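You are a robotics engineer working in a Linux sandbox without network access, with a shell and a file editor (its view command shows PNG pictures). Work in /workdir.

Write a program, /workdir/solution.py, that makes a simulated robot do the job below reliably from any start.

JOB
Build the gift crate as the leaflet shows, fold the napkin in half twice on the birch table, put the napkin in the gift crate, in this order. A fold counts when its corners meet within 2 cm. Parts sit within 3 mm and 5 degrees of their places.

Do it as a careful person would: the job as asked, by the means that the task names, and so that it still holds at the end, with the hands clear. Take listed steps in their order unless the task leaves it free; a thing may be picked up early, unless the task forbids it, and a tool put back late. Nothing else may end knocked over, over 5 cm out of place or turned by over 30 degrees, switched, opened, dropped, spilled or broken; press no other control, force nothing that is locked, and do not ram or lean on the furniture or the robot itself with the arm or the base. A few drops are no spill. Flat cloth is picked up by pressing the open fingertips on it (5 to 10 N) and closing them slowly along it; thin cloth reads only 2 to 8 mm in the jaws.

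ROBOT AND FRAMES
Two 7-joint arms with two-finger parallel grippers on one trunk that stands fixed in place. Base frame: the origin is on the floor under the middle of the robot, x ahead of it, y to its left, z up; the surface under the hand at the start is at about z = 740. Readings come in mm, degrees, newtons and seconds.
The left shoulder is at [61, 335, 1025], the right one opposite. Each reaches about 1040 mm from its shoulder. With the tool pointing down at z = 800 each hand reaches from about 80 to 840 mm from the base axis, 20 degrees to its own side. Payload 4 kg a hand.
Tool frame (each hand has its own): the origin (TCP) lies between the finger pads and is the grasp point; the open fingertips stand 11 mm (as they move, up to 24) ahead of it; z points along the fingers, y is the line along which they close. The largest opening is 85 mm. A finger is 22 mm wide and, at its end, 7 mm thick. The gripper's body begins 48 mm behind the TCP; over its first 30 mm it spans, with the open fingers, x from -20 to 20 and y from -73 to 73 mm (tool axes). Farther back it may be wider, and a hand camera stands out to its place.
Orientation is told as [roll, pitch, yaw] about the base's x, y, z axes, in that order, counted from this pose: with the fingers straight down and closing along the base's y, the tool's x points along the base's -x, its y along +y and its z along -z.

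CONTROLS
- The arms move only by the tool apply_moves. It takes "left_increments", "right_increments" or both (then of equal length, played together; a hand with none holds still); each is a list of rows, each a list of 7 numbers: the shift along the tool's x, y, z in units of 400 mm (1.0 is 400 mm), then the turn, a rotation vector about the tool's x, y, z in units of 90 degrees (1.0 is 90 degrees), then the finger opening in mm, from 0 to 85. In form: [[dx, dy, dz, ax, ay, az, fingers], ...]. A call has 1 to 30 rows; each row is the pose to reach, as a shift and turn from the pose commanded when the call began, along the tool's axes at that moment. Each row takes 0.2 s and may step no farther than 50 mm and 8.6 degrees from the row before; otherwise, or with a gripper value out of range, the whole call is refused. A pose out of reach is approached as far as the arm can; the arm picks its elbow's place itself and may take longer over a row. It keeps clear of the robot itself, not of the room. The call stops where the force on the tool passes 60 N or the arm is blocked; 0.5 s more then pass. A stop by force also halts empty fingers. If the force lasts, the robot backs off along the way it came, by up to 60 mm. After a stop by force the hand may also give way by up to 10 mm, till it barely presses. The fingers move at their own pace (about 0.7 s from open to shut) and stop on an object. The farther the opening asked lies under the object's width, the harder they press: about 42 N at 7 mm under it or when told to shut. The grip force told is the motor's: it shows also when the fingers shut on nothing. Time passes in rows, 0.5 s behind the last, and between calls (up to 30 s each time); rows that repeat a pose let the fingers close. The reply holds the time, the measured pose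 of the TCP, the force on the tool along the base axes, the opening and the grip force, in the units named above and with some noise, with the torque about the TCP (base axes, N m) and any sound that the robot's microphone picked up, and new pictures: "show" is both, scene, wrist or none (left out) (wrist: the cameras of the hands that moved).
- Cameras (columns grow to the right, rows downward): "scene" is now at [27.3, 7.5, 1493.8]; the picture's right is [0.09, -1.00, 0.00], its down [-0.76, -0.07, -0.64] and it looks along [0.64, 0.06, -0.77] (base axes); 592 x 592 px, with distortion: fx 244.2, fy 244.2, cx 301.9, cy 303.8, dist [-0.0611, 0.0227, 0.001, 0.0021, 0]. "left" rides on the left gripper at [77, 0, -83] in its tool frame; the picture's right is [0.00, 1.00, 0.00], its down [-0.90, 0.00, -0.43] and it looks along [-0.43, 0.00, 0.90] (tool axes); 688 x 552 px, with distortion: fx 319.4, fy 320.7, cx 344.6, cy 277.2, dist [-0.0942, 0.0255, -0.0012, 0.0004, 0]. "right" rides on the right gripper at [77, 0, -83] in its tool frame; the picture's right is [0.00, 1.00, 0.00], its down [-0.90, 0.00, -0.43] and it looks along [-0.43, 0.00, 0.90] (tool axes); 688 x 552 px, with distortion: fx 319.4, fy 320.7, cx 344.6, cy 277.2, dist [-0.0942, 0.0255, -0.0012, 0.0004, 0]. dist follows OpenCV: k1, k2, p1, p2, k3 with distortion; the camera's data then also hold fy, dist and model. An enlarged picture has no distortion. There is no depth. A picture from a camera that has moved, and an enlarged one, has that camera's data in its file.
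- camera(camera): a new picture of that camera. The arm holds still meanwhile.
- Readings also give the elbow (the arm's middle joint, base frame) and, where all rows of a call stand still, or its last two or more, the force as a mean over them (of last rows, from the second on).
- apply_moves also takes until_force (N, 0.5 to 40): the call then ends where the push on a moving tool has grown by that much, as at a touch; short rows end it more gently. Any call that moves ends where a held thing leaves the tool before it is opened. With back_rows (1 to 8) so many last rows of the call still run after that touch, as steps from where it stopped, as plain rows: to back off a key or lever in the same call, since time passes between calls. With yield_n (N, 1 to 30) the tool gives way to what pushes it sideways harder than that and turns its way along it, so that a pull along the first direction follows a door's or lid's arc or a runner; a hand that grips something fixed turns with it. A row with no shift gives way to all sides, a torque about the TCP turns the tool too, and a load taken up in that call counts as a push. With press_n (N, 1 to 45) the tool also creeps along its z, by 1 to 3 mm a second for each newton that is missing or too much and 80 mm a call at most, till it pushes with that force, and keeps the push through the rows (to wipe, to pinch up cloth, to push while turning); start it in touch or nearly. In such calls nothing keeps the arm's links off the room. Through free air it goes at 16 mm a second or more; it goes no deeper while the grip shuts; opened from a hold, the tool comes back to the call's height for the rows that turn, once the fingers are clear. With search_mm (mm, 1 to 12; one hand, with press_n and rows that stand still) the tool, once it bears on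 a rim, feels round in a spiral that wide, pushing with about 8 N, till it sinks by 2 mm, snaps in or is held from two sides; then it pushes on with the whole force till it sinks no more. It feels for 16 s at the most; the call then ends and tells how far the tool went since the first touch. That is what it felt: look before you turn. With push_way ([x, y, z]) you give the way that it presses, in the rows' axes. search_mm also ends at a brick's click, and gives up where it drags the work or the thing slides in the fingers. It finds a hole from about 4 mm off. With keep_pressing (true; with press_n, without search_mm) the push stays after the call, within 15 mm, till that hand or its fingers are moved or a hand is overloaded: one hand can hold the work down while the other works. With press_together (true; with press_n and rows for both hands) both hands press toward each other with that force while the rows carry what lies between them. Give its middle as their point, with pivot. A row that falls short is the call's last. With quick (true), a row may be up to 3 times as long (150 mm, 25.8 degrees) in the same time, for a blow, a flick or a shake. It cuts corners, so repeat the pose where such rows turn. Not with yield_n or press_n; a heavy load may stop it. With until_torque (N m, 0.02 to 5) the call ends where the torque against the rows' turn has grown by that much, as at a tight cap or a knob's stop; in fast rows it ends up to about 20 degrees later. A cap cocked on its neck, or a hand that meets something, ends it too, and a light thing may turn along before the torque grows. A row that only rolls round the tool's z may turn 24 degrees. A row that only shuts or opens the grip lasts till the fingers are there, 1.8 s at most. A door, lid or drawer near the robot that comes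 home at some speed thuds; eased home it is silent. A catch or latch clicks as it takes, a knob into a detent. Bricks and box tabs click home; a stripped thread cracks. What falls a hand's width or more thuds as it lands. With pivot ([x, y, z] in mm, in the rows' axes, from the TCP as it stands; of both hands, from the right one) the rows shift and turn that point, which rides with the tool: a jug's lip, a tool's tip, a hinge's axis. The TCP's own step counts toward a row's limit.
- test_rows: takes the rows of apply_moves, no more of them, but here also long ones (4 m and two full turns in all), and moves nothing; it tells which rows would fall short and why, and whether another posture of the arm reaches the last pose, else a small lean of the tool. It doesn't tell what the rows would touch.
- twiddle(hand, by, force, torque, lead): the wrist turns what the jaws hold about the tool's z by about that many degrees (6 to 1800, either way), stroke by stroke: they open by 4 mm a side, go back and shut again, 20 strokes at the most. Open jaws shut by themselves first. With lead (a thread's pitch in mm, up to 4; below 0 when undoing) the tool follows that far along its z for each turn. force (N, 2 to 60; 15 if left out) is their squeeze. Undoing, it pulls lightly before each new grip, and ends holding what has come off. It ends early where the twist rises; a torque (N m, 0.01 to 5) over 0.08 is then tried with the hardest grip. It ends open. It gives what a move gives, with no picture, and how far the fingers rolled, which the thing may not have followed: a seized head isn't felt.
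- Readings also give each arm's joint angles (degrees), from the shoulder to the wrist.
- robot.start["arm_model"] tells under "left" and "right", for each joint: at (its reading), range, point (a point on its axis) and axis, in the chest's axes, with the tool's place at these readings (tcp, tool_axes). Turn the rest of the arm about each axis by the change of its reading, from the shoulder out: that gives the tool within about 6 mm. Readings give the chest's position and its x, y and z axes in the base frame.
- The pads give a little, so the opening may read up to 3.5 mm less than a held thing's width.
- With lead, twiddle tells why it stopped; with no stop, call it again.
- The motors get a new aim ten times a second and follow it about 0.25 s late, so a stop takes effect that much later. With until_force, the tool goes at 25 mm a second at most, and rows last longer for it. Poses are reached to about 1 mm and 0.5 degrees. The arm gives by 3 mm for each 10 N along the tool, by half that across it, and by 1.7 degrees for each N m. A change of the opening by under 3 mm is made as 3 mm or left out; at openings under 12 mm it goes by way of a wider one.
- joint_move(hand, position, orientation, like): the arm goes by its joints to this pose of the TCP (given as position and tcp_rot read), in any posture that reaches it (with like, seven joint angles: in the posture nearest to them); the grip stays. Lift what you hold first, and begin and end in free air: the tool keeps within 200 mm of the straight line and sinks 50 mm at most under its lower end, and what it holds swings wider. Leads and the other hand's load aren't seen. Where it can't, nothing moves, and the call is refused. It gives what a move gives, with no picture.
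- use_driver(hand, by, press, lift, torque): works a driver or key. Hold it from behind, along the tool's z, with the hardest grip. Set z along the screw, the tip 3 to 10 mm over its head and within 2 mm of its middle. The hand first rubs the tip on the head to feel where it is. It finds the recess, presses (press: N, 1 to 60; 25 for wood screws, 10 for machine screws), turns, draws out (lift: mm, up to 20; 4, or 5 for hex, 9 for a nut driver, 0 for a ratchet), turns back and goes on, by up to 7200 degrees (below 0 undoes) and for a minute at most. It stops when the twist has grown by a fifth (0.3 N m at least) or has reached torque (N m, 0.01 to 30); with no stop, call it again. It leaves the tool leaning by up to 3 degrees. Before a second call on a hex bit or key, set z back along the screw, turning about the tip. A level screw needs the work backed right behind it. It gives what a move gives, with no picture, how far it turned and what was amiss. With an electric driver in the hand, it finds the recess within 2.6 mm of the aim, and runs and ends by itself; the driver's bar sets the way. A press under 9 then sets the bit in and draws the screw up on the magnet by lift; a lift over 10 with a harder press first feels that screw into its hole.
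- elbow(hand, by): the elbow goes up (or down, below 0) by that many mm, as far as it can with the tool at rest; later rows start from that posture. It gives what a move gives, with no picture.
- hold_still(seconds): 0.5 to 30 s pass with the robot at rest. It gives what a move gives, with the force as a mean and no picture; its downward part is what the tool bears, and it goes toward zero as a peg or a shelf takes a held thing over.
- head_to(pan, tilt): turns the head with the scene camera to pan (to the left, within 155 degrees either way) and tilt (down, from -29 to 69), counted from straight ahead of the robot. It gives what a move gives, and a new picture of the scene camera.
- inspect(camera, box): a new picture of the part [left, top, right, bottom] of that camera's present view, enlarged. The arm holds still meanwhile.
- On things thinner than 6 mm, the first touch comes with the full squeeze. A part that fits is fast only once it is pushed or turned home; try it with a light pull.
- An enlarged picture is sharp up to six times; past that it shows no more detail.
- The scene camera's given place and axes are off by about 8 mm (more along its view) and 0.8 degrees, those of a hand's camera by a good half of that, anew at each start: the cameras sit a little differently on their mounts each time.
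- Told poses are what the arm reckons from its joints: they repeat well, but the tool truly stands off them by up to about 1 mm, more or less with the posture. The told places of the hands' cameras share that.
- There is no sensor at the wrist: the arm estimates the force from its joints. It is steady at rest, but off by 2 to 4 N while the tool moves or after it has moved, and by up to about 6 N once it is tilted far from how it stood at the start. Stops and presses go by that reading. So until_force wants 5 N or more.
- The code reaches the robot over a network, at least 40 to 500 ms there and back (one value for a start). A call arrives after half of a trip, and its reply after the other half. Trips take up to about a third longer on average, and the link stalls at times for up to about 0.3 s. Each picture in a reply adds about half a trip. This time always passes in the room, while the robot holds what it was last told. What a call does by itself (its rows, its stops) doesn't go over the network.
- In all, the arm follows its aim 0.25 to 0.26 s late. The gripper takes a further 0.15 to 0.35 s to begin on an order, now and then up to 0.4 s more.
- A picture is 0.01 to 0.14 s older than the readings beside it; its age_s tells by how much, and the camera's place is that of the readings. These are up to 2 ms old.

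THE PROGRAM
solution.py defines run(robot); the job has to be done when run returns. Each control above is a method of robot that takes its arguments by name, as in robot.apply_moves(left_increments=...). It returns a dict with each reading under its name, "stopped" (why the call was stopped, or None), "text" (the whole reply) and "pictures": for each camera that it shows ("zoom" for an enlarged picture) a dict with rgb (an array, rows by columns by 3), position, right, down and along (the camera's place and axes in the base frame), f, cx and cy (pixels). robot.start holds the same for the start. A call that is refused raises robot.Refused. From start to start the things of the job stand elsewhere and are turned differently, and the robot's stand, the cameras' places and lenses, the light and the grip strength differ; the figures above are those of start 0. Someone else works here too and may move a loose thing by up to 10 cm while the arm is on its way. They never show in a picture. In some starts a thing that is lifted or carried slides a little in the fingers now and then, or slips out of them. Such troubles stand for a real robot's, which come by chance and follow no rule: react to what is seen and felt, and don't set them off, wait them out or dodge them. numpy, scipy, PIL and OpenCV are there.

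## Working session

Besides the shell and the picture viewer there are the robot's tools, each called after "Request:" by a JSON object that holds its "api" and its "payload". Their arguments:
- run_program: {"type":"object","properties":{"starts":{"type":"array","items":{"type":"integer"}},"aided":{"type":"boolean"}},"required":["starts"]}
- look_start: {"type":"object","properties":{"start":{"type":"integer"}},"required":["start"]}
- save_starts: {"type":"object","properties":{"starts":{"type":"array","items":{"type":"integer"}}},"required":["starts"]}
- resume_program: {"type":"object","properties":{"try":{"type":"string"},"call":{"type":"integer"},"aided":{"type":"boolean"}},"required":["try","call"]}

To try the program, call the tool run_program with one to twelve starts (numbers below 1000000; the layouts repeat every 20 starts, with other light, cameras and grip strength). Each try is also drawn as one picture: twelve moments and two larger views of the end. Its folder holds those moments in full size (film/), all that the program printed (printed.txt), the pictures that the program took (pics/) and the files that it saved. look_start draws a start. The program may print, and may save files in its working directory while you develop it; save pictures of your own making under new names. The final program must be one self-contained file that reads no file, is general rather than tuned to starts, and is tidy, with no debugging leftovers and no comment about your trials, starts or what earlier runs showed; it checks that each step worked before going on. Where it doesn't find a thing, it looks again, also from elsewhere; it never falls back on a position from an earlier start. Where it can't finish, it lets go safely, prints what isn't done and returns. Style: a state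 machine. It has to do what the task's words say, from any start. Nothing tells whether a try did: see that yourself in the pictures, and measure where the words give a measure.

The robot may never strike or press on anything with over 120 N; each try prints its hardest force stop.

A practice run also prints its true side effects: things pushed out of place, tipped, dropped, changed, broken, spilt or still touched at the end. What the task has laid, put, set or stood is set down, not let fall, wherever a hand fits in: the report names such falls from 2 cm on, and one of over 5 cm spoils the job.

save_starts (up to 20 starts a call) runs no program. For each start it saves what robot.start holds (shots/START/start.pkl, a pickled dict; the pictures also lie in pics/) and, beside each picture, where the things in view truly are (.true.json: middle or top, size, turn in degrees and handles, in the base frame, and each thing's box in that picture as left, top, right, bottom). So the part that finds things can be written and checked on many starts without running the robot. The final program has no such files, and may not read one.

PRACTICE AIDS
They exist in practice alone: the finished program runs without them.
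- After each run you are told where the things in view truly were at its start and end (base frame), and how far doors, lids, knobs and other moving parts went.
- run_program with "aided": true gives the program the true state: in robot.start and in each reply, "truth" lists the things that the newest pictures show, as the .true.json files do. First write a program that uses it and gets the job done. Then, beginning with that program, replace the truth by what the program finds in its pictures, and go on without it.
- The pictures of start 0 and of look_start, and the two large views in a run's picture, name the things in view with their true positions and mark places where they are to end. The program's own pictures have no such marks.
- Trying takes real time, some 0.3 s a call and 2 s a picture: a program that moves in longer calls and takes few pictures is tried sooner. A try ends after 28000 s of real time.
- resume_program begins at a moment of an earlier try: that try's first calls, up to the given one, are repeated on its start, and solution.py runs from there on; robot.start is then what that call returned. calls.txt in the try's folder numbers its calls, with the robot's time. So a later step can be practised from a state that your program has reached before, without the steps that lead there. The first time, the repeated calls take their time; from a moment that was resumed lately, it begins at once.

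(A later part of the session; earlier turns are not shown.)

View /workdir/v/a.png

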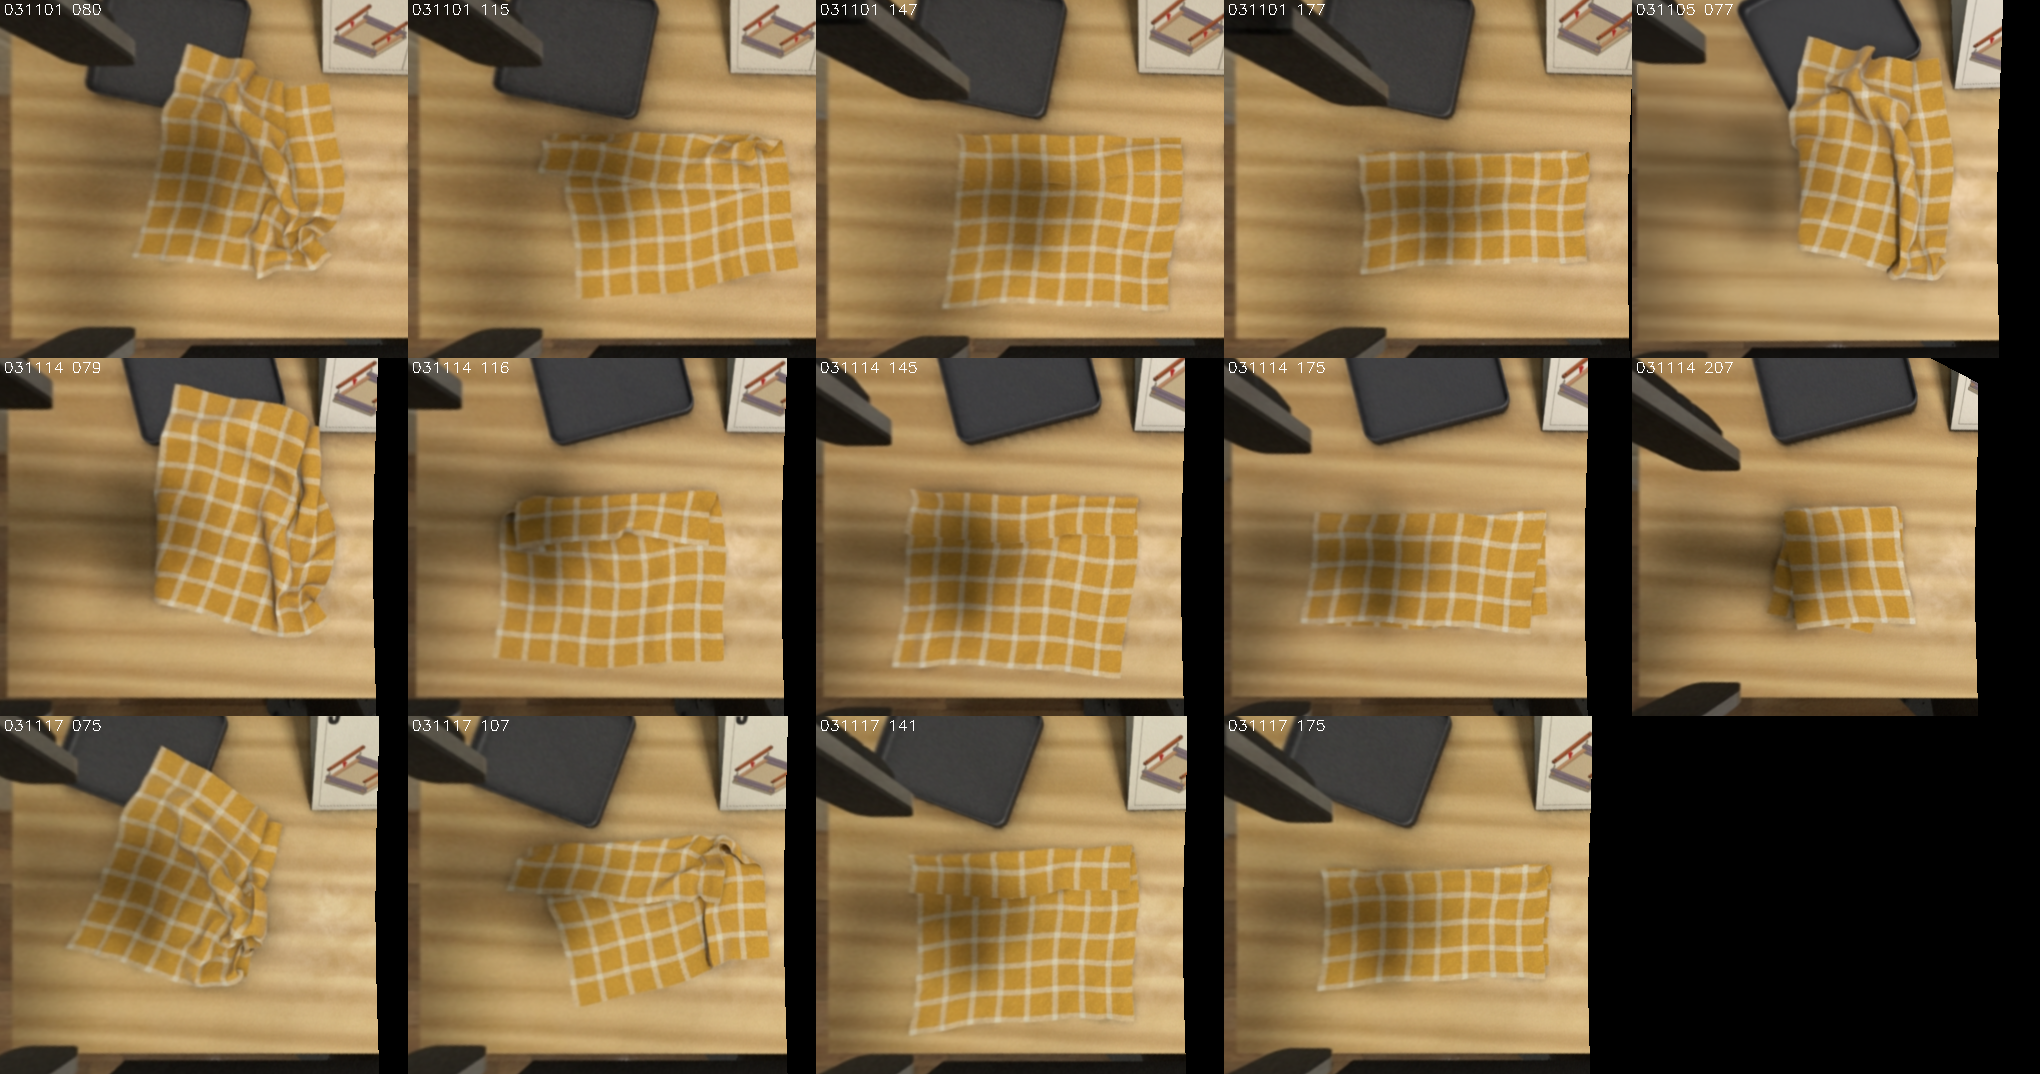

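```bash
cd /workdir; wc -l src/*.py dev/*.py; cat src/a_core.py
```

```text
   356 src/a_core.py
   218 src/b_slats.py
   219 src/c_crate.py
   118 src/d_cloth.py
   331 src/f_build.py
   283 src/g_fold.py
    96 src/z_run.py
    49 dev/base.py
    17 dev/e1.py
     5 dev/e10.py
    18 dev/e11.py
    26 dev/e12.py
    15 dev/e13.py
    15 dev/e14.py
    25 dev/e15.py
    14 dev/e16.py
    17 dev/e17.py
     7 dev/e18.py
    21 dev/e19.py
    23 dev/e2.py
    17 dev/e3.py
    10 dev/e4.py
    25 dev/e5.py
    15 dev/e6.py
     8 dev/e7.py
    15 dev/e8.py
    10 dev/e9.py
    13 dev/m.py
   118 dev/nap.py
    55 dev/off.py
    12 dev/ortho.py
    28 dev/plan_all.py
     6 dev/t1.py
     9 dev/t2.py
    28 dev/t3.py
    15 dev/t4.py
     8 dev/t5.py
     7 dev/t6.py
    10 dev/t7.py
    45 dev/util.py
  2327 total
"""Builds the gift crate, folds the napkin twice on the table and lays it in the crate.

Lengths are in mm and angles in degrees, in the base frame unless said otherwise.
"""
import collections
import itertools

import cv2
import numpy as np
from scipy import ndimage, optimize, stats
from scipy.spatial.transform import Rotation

UP = np.array([0.0, 0.0, 1.0])
TOOL_DOWN = np.diag([-1.0, 1.0, -1.0])
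USUAL_CAST = np.array([0.05, -0.1])     # the tints of white, until a camera's own are measured


class Trouble(Exception):
    """The job cannot be carried on."""


class Interrupted(Exception):
    """A move through free air was stopped: the hand met something or lost what it held."""


# ---------------------------------------------------------------- geometry

def unit(v):
    v = np.asarray(v, float)
    return v / np.linalg.norm(v, axis=-1, keepdims=True)


def dist(a, b):
    return float(np.linalg.norm(np.asarray(a, float) - np.asarray(b, float)))


def heading(yaw):
    return np.array([np.cos(np.radians(yaw)), np.sin(np.radians(yaw)), 0.0])


def yaw_of(v):
    return float(np.degrees(np.arctan2(v[1], v[0])))


def nearest_turn(angle, to, period=360.0):
    """The angle, give or take whole periods, that lies nearest to another."""
    return to + (angle - to + period / 2) % period - period / 2


def at_height(p, z):
    return np.array([p[0], p[1], z], float)


def turn(axis, angle):
    return Rotation.from_rotvec(unit(axis) * angle, degrees=True).as_matrix()


def tool_axes(yaw, lean=0.0):
    """Fingers down and turned by yaw; a lean above 0 tips the hand toward its camera's side."""
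    return turn(UP, yaw) @ turn([0, 1, 0], -lean) @ TOOL_DOWN


def fingertip_reach(opening):
    """How far the fingertips stand ahead of the TCP."""
    return float(np.interp(opening, [0, 14, 26, 40, 60, 85], [24.0, 24.4, 23.9, 22.4, 18.8, 11.0]))


# ---------------------------------------------------------------- pictures

class View:
    """A picture with its camera, set right by the mount's error (shift, rotation vector) and the colour cast."""

    def __init__(self, picture, mount=np.zeros(6), cast=USUAL_CAST):
        self.picture, self.cast = picture, cast
        self.rgb = np.asarray(picture["rgb"])
        self.height, self.width = self.rgb.shape[:2]
        self.set_mount(mount)
        self.focal = np.array([picture["f"], picture.get("fy", picture["f"])], float)
        self.centre = np.array([picture["cx"], picture["cy"]], float) - 0.5
        self.distortion = np.array(picture.get("dist", np.zeros(5)), float)
        self.smooth = cv2.GaussianBlur(self.rgb.astype(np.float32), (0, 0), 0.8)

    def set_mount(self, mount):
        told = np.column_stack([self.picture[k] for k in ("right", "down", "along")])
        self.position = np.asarray(self.picture["position"], float) + told @ mount[:3]
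        self.axes = told @ Rotation.from_rotvec(mount[3:], degrees=True).as_matrix()

    def _distort(self, x, y):
        k1, k2, p1, p2, k3 = self.distortion
        r2 = x * x + y * y
        gain = 1 + r2 * (k1 + r2 * (k2 + r2 * k3))
        return (x * gain + 2 * p1 * x * y + p2 * (r2 + 2 * x * x),
                y * gain + p1 * (r2 + 2 * y * y) + 2 * p2 * x * y)

    def project(self, points):
        local = (np.asarray(points, float) - self.position) @ self.axes
        depth = np.maximum(local[..., 2], 1.0)
        x, y = self._distort(np.clip(local[..., 0] / depth, -9, 9), np.clip(local[..., 1] / depth, -9, 9))
        return np.stack([x, y], -1) * self.focal + self.centre

    def ray(self, pixels):
        seen = (np.asarray(pixels, float) - self.centre) / self.focal
        ideal = seen.copy()
        for _ in range(12):
            ideal += seen - np.stack(self._distort(ideal[..., 0], ideal[..., 1]), -1)
        return unit(np.concatenate([ideal, np.ones_like(ideal[..., :1])], -1) @ self.axes.T)

    def on_level(self, pixels, z):
        rays = self.ray(pixels)
        return self.position + rays * ((z - self.position[2]) / rays[..., 2:])

    def shows(self, points, margin=2):
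        px = self.project(points)
        return ((px[..., 0] >= margin) & (px[..., 0] < self.width - margin)
                & (px[..., 1] >= margin) & (px[..., 1] < self.height - margin))

    def mm_per_pixel(self, point):
        return dist(point, self.position) / self.focal[0]

    def colours(self, points):
        return sample(self.smooth, self.project(points))

    def tints(self, points):
        """Red and blue against green, as log ratios: shade hardly changes them."""
        colours = self.colours(points)
        red, green, blue = np.moveaxis(np.log(colours + 8.0), -1, 0)
        cut_off = 0.12 * ramp(colours[..., 0], 235, 252) * ramp(red - green, 0.1, 0.25)
        return red - green + cut_off - self.cast[0], blue - green - self.cast[1]

    def outline_fit(self, points, tangents, shifts, faint):
        """How well (up to 1) a model outline lies on the picture's edges, for each shift in pixels.

        faint is the relative step in colour per pixel that counts as half an edge.
        """
        pixels = self.project(points)
        along = unit(self.project(points + 0.1 * tangents) - pixels)
        at = pixels + shifts[..., None, :]
        level = np.linalg.norm(sample(self.smooth, at), axis=-1) + 20
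        edge, clutter = (np.linalg.norm(sample(self.smooth, at + d / 2) - sample(self.smooth, at - d / 2), axis=-1)
                         for d in (along[:, ::-1] * [1, -1], along))
        return ((edge - clutter) / (edge + clutter + faint * level)).mean(-1)


def square_of_shifts(span, step):
    steps = np.arange(-span, span + step / 2, step)
    return np.stack(np.meshgrid(steps, steps, indexing="ij"), -1)


def sample(image, pixels):
    shape = pixels.shape[:-1]
    flat = pixels.astype(np.float32).reshape(-1, 2)
    flat = np.pad(flat, ((0, -len(flat) % 1024), (0, 0))).reshape(-1, 1024, 2)
    found = cv2.remap(image, flat, None, cv2.INTER_LINEAR, borderMode=cv2.BORDER_REPLICATE)
    return found.reshape(-1, *image.shape[2:])[:int(np.prod(shape))].reshape(*shape, *image.shape[2:])


def ramp(values, zero, one):
    return np.clip((values - zero) / (one - zero), 0, 1)


class Grid:
    """A level raster in space: rows run along x, columns along y."""

    def __init__(self, low, high, z, step):
        self.low, self.z, self.step = np.array(low[:2], float), z, step
        x, y = np.meshgrid(np.arange(low[0], high[0], step), np.arange(low[1], high[1], step), indexing="ij")
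        self.points = np.stack([x, y, np.full_like(x, z, dtype=float)], -1)
        self.shape = x.shape

    def point(self, cells):
        xy = self.low + np.asarray(cells, float) * self.step
        return np.concatenate([xy, np.full_like(xy[..., :1], self.z)], -1)

    def cell(self, points):
        return (np.asarray(points, float)[..., :2] - self.low) / self.step

    def read(self, image, points):
        return ndimage.map_coordinates(image, np.moveaxis(self.cell(points), -1, 0), order=1)


def peak(scores):
    """Place of the highest score in a 2D array, between its cells."""
    best = np.array(np.unravel_index(np.argmax(scores), scores.shape))
    place = best.astype(float)
    for axis, step in enumerate(np.eye(2, dtype=int)):
        if 0 < best[axis] < scores.shape[axis] - 1:
            a, b, c = (scores[tuple(best + k * step)] for k in (-1, 0, 1))
            place[axis] += 0.5 * (a - c) / min(a - 2 * b + c, -1e-9)
    return place


# ---------------------------------------------------------------- arms

class Hand:
    """One arm with its gripper and camera. A pose is a pair: the TCP's position and the tool's axes."""

    def __init__(self, robot, side):
        self.robot, self.side = robot, side
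        self.sign = 1 if side == "left" else -1
        self.shoulder = np.array(robot.start["arm_model"][side]["point"][1]) + robot.start["chest position"]
        self.mount, self.cast = np.zeros(6), USUAL_CAST
        self.note(robot.start)
        self.opening = min(self.width, 85.0)

    def note(self, reply):
        self.position = np.array(reply[self.side + "_position"], float)
        self.axes = Rotation.from_euler("xyz", reply[self.side + "_tcp_rot"], degrees=True).as_matrix() @ TOOL_DOWN
        self.width = reply[self.side + "_grip_width"]
        self.joints = reply[self.side + "_joint angles"]
        self.stopped = reply["stopped"]
        self.reply = reply

    @property
    def pose(self):
        return self.position, self.axes

    @property
    def tip(self):
        return self.position + self.axes[:, 2] * fingertip_reach(self.opening)

    def wrist_yaw(self, axes):
        """Yaw, counted within the range that this arm's wrist turns through."""
        return nearest_turn(yaw_of(axes[:, 1]) - 90, 140 * self.sign)

    def reaches(self, position, axes):
        wrist = position - 309.5 * axes[:, 2]
        bend = self.sign * (self.wrist_yaw(axes) - yaw_of(wrist - self.shoulder))
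        return 256 < dist(wrist, self.shoulder) < 720 and 5 < bend < 325

    def within_reach(self, point, axes, ahead=24.0):
        """The pose with this point so far ahead of the TCP, leaning toward or from the shoulder if the arm needs it."""
        hinge = np.cross(UP, self.shoulder - point)
        for lean in sorted(np.arange(-45, 46), key=abs):
            leaning = turn(hinge, lean) @ axes
            if 275 < dist(point - (309.5 + ahead) * leaning[:, 2], self.shoulder) < 700:
                return point - ahead * leaning[:, 2], leaning
        raise Trouble("the napkin is out of reach")

    def over_shoulder_zone(self, position, axes):
        """The pose, raised if the arm cannot fold so far."""
        wrist = position - 309.5 * axes[:, 2] - self.shoulder
        if np.linalg.norm(wrist) < 255:
            position = position + UP * (np.sqrt(255 ** 2 - wrist[0] ** 2 - wrist[1] ** 2) - wrist[2])
        return position, axes

    def way(self, start, end):
        """The straight way between two poses, as a function of its share, and the angle turned on it."""
        spin = self.wrist_yaw(end[1]) - self.wrist_yaw(start[1])
        rest = Rotation.from_matrix(start[1].T @ turn(UP, -spin) @ end[1]).as_rotvec(degrees=True)

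        def pose_at(share):
            return (start[0] + (end[0] - start[0]) * share,
                    turn(UP, spin * share) @ start[1] @ Rotation.from_rotvec(rest * share, degrees=True).as_matrix())

        return pose_at, abs(spin) + np.linalg.norm(rest)

    def path(self, stops, step=40.0, swing=8.0):
        """Poses along straight ways from here through the stops; the wrist turns as its range allows."""
        poses = [self.pose]
        for stop in stops:
            pose_at, angle = self.way(poses[-1], stop)
            count = int(np.ceil(max(dist(stop[0], poses[-1][0]) / step, angle / swing) - 1e-3))
            poses += [pose_at(share) for share in np.linspace(0, 1, count + 1)[1:]]
        return poses[1:] or poses

    def row(self, pose):
        shift = self.axes.T @ (pose[0] - self.position) / 400
        spin = Rotation.from_matrix(self.axes.T @ pose[1]).as_rotvec(degrees=True) / 90
        return [float(v) for v in (*shift, *spin, self.opening)]

    def command(self, poses, **options):
        self.note(self.robot.apply_moves(**{self.side + "_increments": [self.row(pose) for pose in poses]}, **options))

    def go(self, *stops, opening=None, step=40.0):
        """Through free air by way of the stops."""
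        if opening is not None:
            self.opening = opening
        poses = [self.over_shoulder_zone(*pose) for pose in self.path(stops, step)]
        while poses:
            chunk, poses = poses[:14], poses[14:]
            self.command(self.path(chunk, 49.0, 8.5)[:30])
            if self.stopped:
                raise Interrupted(self.stopped)
            if dist(self.position, chunk[-1][0]) > 12 or dist(self.axes, chunk[-1][1]) > 0.15:
                raise Interrupted("the arm fell short")

    def feel(self, position, axes, force=6.0, step=2.5):
        """Slowly toward a pose, until the hand meets something. Tells whether it did."""
        self.command(self.path([(position, axes)], max(step, dist(position, self.position) / 30)), until_force=force)
        return bool(self.stopped)

    def settle(self, position, axes):
        """Small corrections until the pose is met closely."""
        for _ in range(4):
            off = np.degrees(Rotation.from_matrix(self.axes.T @ axes).magnitude())
            if dist(self.position[:2], position[:2]) + 1.8 * off < 0.7 and abs(self.position[2] - position[2]) < 1.5:
                break
            self.go((position, axes))

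    def rise(self, z, step=40.0):
        if self.position[2] < z - 3:
            self.go((at_height(self.position, z), self.axes), step=step)

    def grip(self, opening):
        self.opening = opening
        self.command([self.pose] * 3)

    def take_posture(self, position, yaw):
        """Goes to a pose with the elbow up and out, and the wrist's range centred as planned."""
        bearing = yaw_of(position - self.shoulder) * self.sign
        like = [-bearing - 20, 25, -30, 95, 15, 62, float(np.clip(165 + bearing - self.sign * yaw, -170, 170))]
        self.note(self.robot.joint_move(hand=self.side, position=[float(v) for v in position],
                                        orientation=[0.0, 0.0, float(nearest_turn(yaw, 0))], like=like))

    def look(self):
        return View(self.robot.camera(camera=self.side)["pictures"][self.side], self.mount, self.cast)

    def look_closer(self, view, points, margin):
        """An enlarged picture round the points, with a margin in pixels."""
        pixels, size = view.project(points), np.array([view.width, view.height], float)
        low, high = pixels.min(0) - margin, pixels.max(0) + margin
        half = size / 2 * np.clip(((high - low) / size).max(), 1 / 6, 1)
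        middle = np.clip((low + high) / 2, half, size - half)
        box = [int(round(v)) for v in (*(middle - half), *(middle + half))]
        return View(self.robot.inspect(camera=self.side, box=box)["pictures"]["zoom"], self.mount, self.cast)


def command_all(poses, **options):
    """Plays the poses of one or both hands, given by hand, in one call."""
    robot = next(iter(poses)).robot
    reply = robot.apply_moves(**{hand.side + "_increments": [hand.row(pose) for pose in own]
                                 for hand, own in poses.items()}, **options)
    for hand in poses:
        hand.note(reply)
    return reply["stopped"]


def go_together(hands, stops, step):
    """Moves the hands in step; each stop holds a pose for each of them."""
    stops = list(stops)
    while stops:
        poses, last = {hand: [] for hand in hands}, [hand.pose for hand in hands]
        while stops:
            ways = [hand.way(start, end) for hand, start, end in zip(hands, last, stops[0])]
            count = int(np.ceil(max(max(dist(start[0], end[0]) / step, angle / 7, 0.1)
                                    for start, end, (_, angle) in zip(last, stops[0], ways))))
            shares = np.linspace(0, 1, count + 1)[1:31 - len(poses[hands[0]])]
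            for hand, (pose_at, _) in zip(hands, ways):
                poses[hand] += [pose_at(share) for share in shares]
            if len(shares) < count:
                break
            last = stops.pop(0)
        if command_all(poses):
            raise Interrupted(hands[0].stopped)
        if any(dist(hand.position, poses[hand][-1][0]) > 12 for hand in hands):
            raise Interrupted("an arm fell short")
```

```bash
cd /workdir; cat src/d_cloth.py src/g_fold.py
```

```text
# ---------------------------------------------------------------- seeing the napkin

NAPKIN_SIDE = 320.0
STRIPE = 7.5            # the width of the check's white stripes; one may run along an edge
TRAY_SIZE, TRAY_HEIGHT = np.array([170.0, 200.0]), 16.0


def yellow(view, points):
    """How surely (0 to 1) the points show the napkin's yellow fields."""
    red, blue = view.tints(points)
    return ramp(blue, -0.45, -0.68) * ramp(red + blue * 0.6, 0.05, -0.05) * view.shows(points)


def table_edge(view, inside, outward, length):
    """How far outward from a point on the table its edge lies: the sharpest drop in brightness."""
    steps = np.arange(0, length, 1.0)
    points = inside + steps[:, None, None] * outward + np.arange(-70, 70, 4.0)[:, None] * np.cross(UP, outward)
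    green = view.colours(points)[..., 1]
    drops = np.median((green[:-6] - green[6:]) * view.shows(points[6:]), 1)
    return float(steps[np.argmax(ndimage.gaussian_filter1d(drops, 1.5))] + 3)


class Tray:
    def __init__(self, middle, yaw):
        self.middle, self.yaw = np.array(middle, float), float(yaw)

    def gap_to(self, points):
        """From the rim outward; below 0 inside."""
        beyond = abs((np.asarray(points) - self.middle) @ turn(UP, self.yaw))[..., :2] - TRAY_SIZE / 2
        return np.linalg.norm(np.maximum(beyond, 0), axis=-1) + np.minimum(beyond.max(-1), 0)


def find_tray(view, about, reach):
    """The tray, full or empty, by its rim against the wood, and the fit (up to 1)."""
    grid = Grid(about - reach - 150, about + reach + 150, about[2], 1.5)
    blue = view.tints(grid.points)[1]
    wood = ramp(blue, -0.06, -0.16) * ramp(blue, -0.62, -0.5) * view.shows(grid.points)
    other = (1 - wood) * view.shows(grid.points)
    shares = np.linspace(-0.8, 0.8, 14)[:, None]
    near = np.linalg.norm(grid.points - about, axis=-1) <= reach
    best = (-1.0, None)
    for yaw in np.arange(-45, 45, 1.5):
        outward = np.repeat([heading(yaw + side)[:2] for side in range(0, 360, 90)], len(shares), 0)
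        rim = (outward @ turn(UP, yaw)[:2, :2] + np.tile(shares, (4, 1)) * (outward @ turn(UP, yaw - 90)[:2, :2]))
        rim = rim * TRAY_SIZE / 2 @ turn(UP, -yaw)[:2, :2]
        fits = near * (slid_mean(other, (rim - 2.5 * outward) / grid.step)
                       + slid_mean(wood, (rim + 3.5 * outward) / grid.step) - 1)
        if fits.max() > best[0]:
            best = (float(fits.max()), Tray(grid.point(peak(fits)), yaw))
    return best[1], best[0]


class Cloth:
    """The napkin in a picture, taken to lie level. The outline runs round its yellow fields."""

    def __init__(self, view, grid, allowed):
        self.view, self.grid = view, grid
        self.yellow = yellow(view, grid.points) * allowed
        fields = ndimage.binary_opening(self.yellow > 0.5, iterations=2).astype(np.uint8)
        disc = cv2.getStructuringElement(cv2.MORPH_ELLIPSE, (int(24 / grid.step) | 1,) * 2)
        joined = cv2.morphologyEx(fields, cv2.MORPH_CLOSE, disc, borderValue=0)
        contours = cv2.findContours(joined, cv2.RETR_EXTERNAL, cv2.CHAIN_APPROX_NONE)[0]
        contour = max(contours, key=cv2.contourArea, default=np.zeros((1, 1, 2), np.int32))
        self.mask = cv2.fillPoly(np.zeros_like(fields), [contour], 1) > 0
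        self.outline = grid.point(contour[:, 0, ::-1])
        self.area = self.mask.sum() * grid.step ** 2
        self.middle = grid.points[self.mask].mean(0)

    def farthest(self, direction):
        return self.outline[np.argmax(self.outline @ direction)]

    def weave(self, point, radius):
        """The yaw, within 45 degrees of 0, along which the stripes run round a point."""
        along_x, along_y = np.gradient(ndimage.gaussian_filter(self.yellow, 2 / self.grid.step))
        near = self.mask & (np.linalg.norm(self.grid.points - point, axis=-1) < radius)
        slopes = (along_x + 1j * along_y)[near]
        return float(np.degrees(np.angle((slopes ** 4 / (abs(slopes) ** 2 + 1e-9)).sum())) / 4)

    def border(self, point, outward, half_width=12.0):
        """Where the outline lies, seen from a point in the given direction."""
        steps = np.arange(-60, 340, 0.5)
        aside = np.linspace(-half_width, half_width, 7)[:, None, None] * np.cross(UP, outward)
        inside = self.grid.read(self.mask.astype(np.float32), point + aside + steps[:, None] * outward) > 0.5
        return point + outward * np.percentile(np.where(inside, steps, steps[0]).max(1), 70)

    def profile(self, start, way, steps, half_width):
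        """The blue tint along a band, step by step."""
        aside = np.arange(-half_width, half_width + 1, 2.0)[:, None, None] * np.cross(UP, way)
        return np.median(self.view.tints(start + aside + steps[:, None] * way)[1], 0)

    def edge_stripe(self, point, outward, half_width):
        """How much (0 to 1) a white stripe shows just beyond the yellow at this edge."""
        along = np.linspace(-half_width, half_width, 9)[:, None] * np.cross(UP, outward)
        edges = [self.border(spot, outward) for spot in point + along]
        steps = np.arange(-56, 22.0)
        blue = np.median([self.profile(edge, outward, steps, 8) for edge in edges], 0)
        wood, stripe = np.median(blue[steps > 13]), blue[steps < -30].max()
        return float((blue[(steps > 1) & (steps < 8)].max() - wood) / max(stripe - wood, 0.03))

    def edge(self, point, outward, half_width):
        """Where the cloth ends, seen from a point in the given direction, with a white stripe if it shows one."""
        share = self.edge_stripe(point, outward, half_width)
        dbg('   stripe', round(share, 2))
        return self.border(point, outward) + outward * STRIPE * (share > 0.6)

    def frame(self, point, yaw, spans):
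        """The corners of the cloth's part round a point: near left, near right, far right, far left.

        spans tells how far from the point, ahead and to the left, the sides are measured.
        """
        ahead, left = heading(yaw), heading(yaw + 90)
        corners = []
        for x, y in ((-1, 1), (-1, -1), (1, -1), (1, 1)):
            spot = point + ahead * x * spans[0] + left * y * spans[1]
            corners.append(self.border(spot, ahead * x) + self.border(spot, left * y) - spot)
        return np.array(corners)


# ---------------------------------------------------------------- folding the napkin

PINCH_OPENING = 44.0
LEAST_PINCH = 1.4       # the jaws read at least this much with cloth well between them


class Carry:
    """Both hands with cloth between their fingertips.

    A stop is their middle, then the yaw of the line from the right one to the left, their tilt about it and their span.
    """

    def __init__(self, left, right):
        self.hands = (left, right)
        across = left.tip - right.tip
        self.stop = np.array([*(left.tip + right.tip) / 2, yaw_of(across), 0.0, np.linalg.norm(across[:2])])
        self.own_axes = [turn(UP, -self.stop[3]) @ hand.axes for hand in self.hands]

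    @property
    def middle(self):
        return self.stop[:3]

    @property
    def span(self):
        return self.stop[5]

    def poses(self, stop):
        yaw, tilt, span = stop[3:]
        return [hand.within_reach(stop[:3] + heading(yaw) * hand.sign * span / 2,
                                  turn(heading(yaw), tilt) @ turn(UP, yaw) @ axes)
                for hand, axes in zip(self.hands, self.own_axes)]

    def go(self, *stops, step=14.0):
        """Through the stops; what a stop leaves out stays as it was."""
        poses = []
        for middle, *rest in stops:
            stop = np.array([*middle, *rest, *self.stop[3 + len(rest):]])
            count = int(max(dist(stop[:3], self.middle) / 45, abs(stop - self.stop)[3] / 10)) + 1
            poses += [self.poses(between) for between in np.linspace(self.stop, stop, count + 1)[1:]]
            self.stop = stop
        go_together(self.hands, poses, step)
        if min(hand.width for hand in self.hands) < LEAST_PINCH / 2:
            raise Interrupted("the napkin has left the fingers")

    def stretch(self):
        """Draws the hands apart until the cloth between them is taut, and eases it a little."""
        for _ in range(6):
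            rows = [self.poses(self.stop + [0, 0, 0, 0, 0, more]) for more in np.arange(4, 64, 4)]
            taut = command_all(dict(zip(self.hands, zip(*rows))), until_force=7)
            self.stop[5] = dist(*(hand.tip for hand in self.hands))
            if taut or self.span > 430:
                break
        dbg('taut', self.span, [h.width for h in self.hands], [h.reply[h.side + '_ft_force'] for h in self.hands])
        self.go((self.middle, *self.stop[3:5], self.span - 4))

    def shake(self):
        """Swings the hanging cloth to and fro, so that hems and flutes fall out."""
        across = np.r_[heading(self.stop[3] + 90), 0, 0, 0]
        rows = [self.poses(self.stop + across * shift) for shift in [28, 28, -28, -28] * 2 + [0] * 6]
        if command_all(dict(zip(self.hands, zip(*rows))), quick=True):
            raise Interrupted(self.hands[0].stopped)


class Folder:
    """The states that fold the napkin and lay it in the crate. Each returns the state that follows."""

    def __init__(self, work):
        self.work, self.left, self.right = work, work.left, work.right
        self.tray = None
        self.near_edge = self.left_edge = self.lane = None      # the table's edges; the y along which cloth is laid

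    # -- seeing

    def over_table(self, x, y, height):
        return np.array([x, y, self.work.table_z + height])

    def travel(self, hand, pose, opening=None):
        self.work.travel(hand, pose, self.work.table_z + CARRY_HEIGHT, opening)

    def park_right(self):
        self.travel(self.right, (self.over_table(400, self.work.crate.middle[1] - 60, 280), tool_axes(-90)), 60)

    def look_at(self, point, yaw, distance):
        self.travel(self.left, self.left.within_reach(point, tool_axes(yaw), distance), 85)
        return self.left.look()

    def cloth_in(self, view, height=2.0):
        work = self.work
        grid = Grid((self.near_edge - 30, work.crate.middle[1]), (self.near_edge + 600, self.left_edge + 30),
                    work.table_z + height, 1.0)
        return Cloth(view, grid, ~work.crate.covers(grid.points) & (work.stand.gap_to(grid.points) > 0))

    def survey(self, x, y, distance):
        """The napkin as the left hand sees it from above a place."""
        self.park_right()
        cloth = self.cloth_in(self.look_at(self.over_table(x, y, 0), 90, distance))
        dbg('survey', round(cloth.area), cloth.middle, tc(self.work.robot))
        return cloth

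    def get_to_know(self):
        """Sets the left camera right by the crate's pegs, and finds the table's edges."""
        work, left = self.work, self.left
        self.travel(self.right, (self.over_table(400, work.crate.middle[1] - 330, 320), tool_axes(-90)), 60)
        left.take_posture(self.over_table(430, 300, 320), 90)
        views = [self.look_at(work.crate.middle + UP * PEG_HEIGHT, yaw, distance)
                 for yaw, distance in ((0, 140), (20, 330), (90, 230), (180, 130), (225, 310))]
        mount, fit = calibrate_on_pegs(views, work.crate, work.built)
        dbg('mount L', mount, fit)
        left.mount = mount
        inside = self.over_table(420, work.crate.middle[1] + 370, 0)
        view = self.look_at(inside, 90, 360)
        view.cast = left.cast = colour_cast(view, work.stand)
        dbg('cast', left.cast)
        self.near_edge = inside[0] - table_edge(view, inside, heading(180), 245)
        inside = self.over_table(self.near_edge + 170, inside[1] + 200, 0)
        self.left_edge = inside[1] + table_edge(view, inside, heading(90), 230)
        crate_end = work.crate.pegs()[:, 1].max() + 20
        self.lane = max(crate_end + 215, min(self.left_edge - 285, 335))
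        dbg('edges', self.near_edge, self.left_edge, self.lane)
        self.bundle = self.cloth_in(view, 25).middle
        return self.free_corner

    # -- handling

    def pinch(self, grasps, opening=PINCH_OPENING, height=12.0):
        """Presses the open fingertips on the cloth at each hand's (point, axes) and shuts them along it."""
        poses = {hand: (at_height(point, self.work.table_z) - axes[:, 2] * fingertip_reach(opening), axes)
                 for hand, (point, axes) in grasps.items()}
        for hand, pose in poses.items():
            self.travel(hand, raised(pose, height + 50), opening)
        for hand, pose in poses.items():
            hand.go(raised(pose, height), step=20)
            hand.settle(*raised(pose, height))
            hand.feel(*raised(pose, -8), 5)
        dbg('touch', [h.tip for h in poses])
        rows = [[0.0] * 6 + [float(width)] for width in (opening, *np.arange(opening, 11, -3), 0, 0, 0)]
        reply = self.work.robot.apply_moves(**{hand.side + "_increments": rows for hand in poses}, press_n=7)
        for hand in poses:
            hand.note(reply)
            hand.opening = 0.0
        dbg('pinch', [h.width for h in poses], tc(self.work.robot))
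        return all(hand.width >= LEAST_PINCH for hand in poses)

    def let_go(self, *hands, opening=40.0):
        for hand in hands:
            hand.opening = opening
        command_all({hand: [hand.pose] * 3 for hand in hands})
        go_together(hands, [[raised(hand.pose, 90) for hand in hands]], 18)

    def pull(self, *tips):
        """The left hand takes what it holds through these points."""
        self.left.go(*(self.left.within_reach(tip, self.left.axes) for tip in tips), step=15)

    def square_to(self, hand, point, yaw, lean=0.0):
        """A grasp with the fingertips level; the hand leans more or less than asked if the arm needs it."""
        for change in sorted(range(-24, 25, 2), key=abs):
            axes = tool_axes(yaw, lean + change)
            if hand.reaches(at_height(point, self.work.table_z) - axes[:, 2] * 24, axes):
                return point, axes
        raise Trouble("the napkin is out of reach")

    def lay_over_edge(self, carry, hanging, end, tilt):
        """Hangs the cloth in front of the table and draws it over the edge, so that it comes to lie smooth."""
        def stop(x, height):
            return self.over_table(self.near_edge + x, self.lane, height), 90, tilt

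        carry.go(stop(-18, hanging + 25), step=22)
        carry.go(stop(-18, hanging - 35), stop(60, hanging - 55), stop(end - 25, 32), stop(end, 10 + tilt / 8))
        dbg('laid', tc(self.work.robot))
        self.let_go(*carry.hands)

    # -- states

    def free_corner(self):
        """Takes the bundle's near left corner by its crest and lays it out in front of the tray."""
        left = self.left
        view = self.look_at(at_height(self.bundle, self.work.table_z + TRAY_HEIGHT), 180, 200)
        self.tray, fit = find_tray(view, at_height(self.cloth_in(view, 22).middle, self.work.table_z + TRAY_HEIGHT), 25)
        ahead, aside = heading(self.tray.yaw), heading(self.tray.yaw + 90)
        corner = self.cloth_in(view, 22).farthest(aside - ahead)
        dbg('tray', self.tray.middle, self.tray.yaw, fit, 'corner', (corner - self.tray.middle) @ turn(UP, self.tray.yaw), tc(self.work.robot))
        crest = self.tray.middle - ahead * 69 + aside * 83
        axes = tool_axes(self.tray.yaw + 180)
        pose = (at_height(crest, self.work.table_z + 20) - axes[:, 2] * 24, axes)
        self.travel(left, raised(pose, 70), 56)
        left.go(pose, step=12)
        for left.opening in (0,):
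            left.note(self.work.robot.apply_moves(left_increments=[[0.0] * 6 + [float(w)] for w in (48, 40, 32, 24, 16, 0, 0, 0)]))
        dbg('snatch', left.width)
        goal = crest - ahead * 97 + aside * 31
        goal[1] = min(goal[1], self.left_edge - 35)
        self.pull(self.over_table(*crest[:2], 50), self.over_table(*goal[:2], 50), self.over_table(*goal[:2], 6))
        self.let_go(left, opening=60)
        return self.draw_out

    def draw_out(self):
        """Draws the napkin out of the tray by its near right corner."""
        ahead, aside = heading(self.tray.yaw), heading(self.tray.yaw + 90)
        cloth = self.cloth_in(self.look_at(self.tray.middle - ahead * 40, self.tray.yaw + 180, 200), TRAY_HEIGHT)
        corner = cloth.farthest(-aside - ahead)
        dbg('corner', corner, tc(self.work.robot))
        point = corner + ahead * 18 + aside * 38
        self.pinch({self.left: (point, tool_axes(self.tray.yaw + 180))}, 60, 28)
        goal = self.over_table(self.near_edge + 140, max(self.lane - 130, min(point[1] - 110, 270)), 56)
        self.pull(self.over_table(*point[:2], 56), goal, goal - UP * 51)
        self.let_go(self.left, opening=60)
        return self.spread

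    def spread(self):
        """Lifts the napkin near two corners, stretches it and lays it flat."""
        cloth = self.survey(self.near_edge + 200, self.lane - 30, 330)
        corners = [cloth.farthest(heading(135)), cloth.farthest(heading(225))]
        yaw = yaw_of(corners[0] - corners[1]) - 90
        ahead, aside = heading(yaw), heading(yaw + 90)
        grasps = {}
        for hand, corner in zip((self.left, self.right), corners):
            edge = cloth.border(corner + ahead * HEM - aside * hand.sign * 40, aside * hand.sign, 20)
            grasps[hand] = self.square_to(hand, edge - aside * hand.sign * 14, yaw + 90 * hand.sign)
        self.pinch(grasps, 56, 20)
        carry = Carry(self.left, self.right)
        carry.go((carry.middle + UP * 50,), (self.over_table(self.near_edge + 170, self.lane, 290), 90, 0, carry.span - 15), step=20)
        carry.stretch()
        carry.shake()
        dbg('hang', tc(self.work.robot), [h.tip for h in carry.hands])
        self.lay_over_edge(carry, 245, 265, 0)
        return self.fold_once if self.work.visits['spread'] > 1 else self.spread

    def fold_once(self):
        """Lifts the flat napkin by its middle line, so that it hangs in half, and lays it down that way."""
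        cloth = self.survey(self.near_edge + 170, self.lane - 30, 290)
        point = self.over_table(self.near_edge + 120, cloth.middle[1], 2)
        yaw = cloth.weave(point, 110)
        ahead, aside = heading(yaw), heading(yaw + 90)
        grasps = {}
        for hand in (self.left, self.right):
            outward = aside * hand.sign
            middle = cloth.edge(cloth.border(point, outward) - outward * 40, -ahead, 25) + ahead * (NAPKIN_SIDE / 2 + BIAS1)
            grasps[hand] = self.square_to(hand, cloth.edge(middle, outward, 25) - outward * 16, yaw + 90 * hand.sign)
        self.pinch(grasps)
        carry = Carry(self.left, self.right)
        carry.go((carry.middle + UP * 80,), (carry.middle + UP * 190,))
        dbg('hang', tc(self.work.robot), [h.tip for h in carry.hands])
        carry.stretch()
        carry.shake()
        dbg('hang', tc(self.work.robot), [h.tip for h in carry.hands])
        self.lay_over_edge(carry, 150, 245, 22)
        return self.fold_twice

    def fold_twice(self):
        """Lifts the half by its middle line, turns it across and lays it down as a quarter."""
        cloth = self.survey(self.near_edge + 170, self.lane - 30, 270)
        yaw = cloth.weave(cloth.middle, 200)
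        ahead, aside = heading(yaw), heading(yaw + 90)
        grasps = {}
        for hand, inset, lean in ((self.left, 26, 15), (self.right, 16, -12)):
            outward = ahead * hand.sign
            inner = cloth.border(cloth.middle, outward) - outward * 40
            ends = [cloth.edge(inner, side, 25) for side in (aside, -aside)]
            edge = cloth.border(np.mean(ends, 0), outward)
            dbg('mid', ends, edge)
            grasps[hand] = self.square_to(hand, edge - outward * inset + aside * BIAS2, yaw + 180, lean)
        self.pinch(grasps)
        carry = Carry(self.left, self.right)
        carry.go((carry.middle + UP * 80,), (carry.middle + UP * 190,))
        dbg('hang', tc(self.work.robot), [h.tip for h in carry.hands])
        carry.go((self.over_table(self.near_edge + 120, self.lane, 190), 90, 15), step=20)
        carry.stretch()
        carry.shake()
        dbg('hang', tc(self.work.robot), [h.tip for h in carry.hands])
        self.lay_over_edge(carry, 150, 245, 22)
        return self.put_in_crate

    def put_in_crate(self):
        cloth = self.survey(self.near_edge + 170, self.lane - 20, 220)
        return None

    def recover(self):
        dbg(st(self.left)); dbg(st(self.right))
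        raise Trouble("stopped")
BIAS1 = BIAS2 = 0
HEM=55
```

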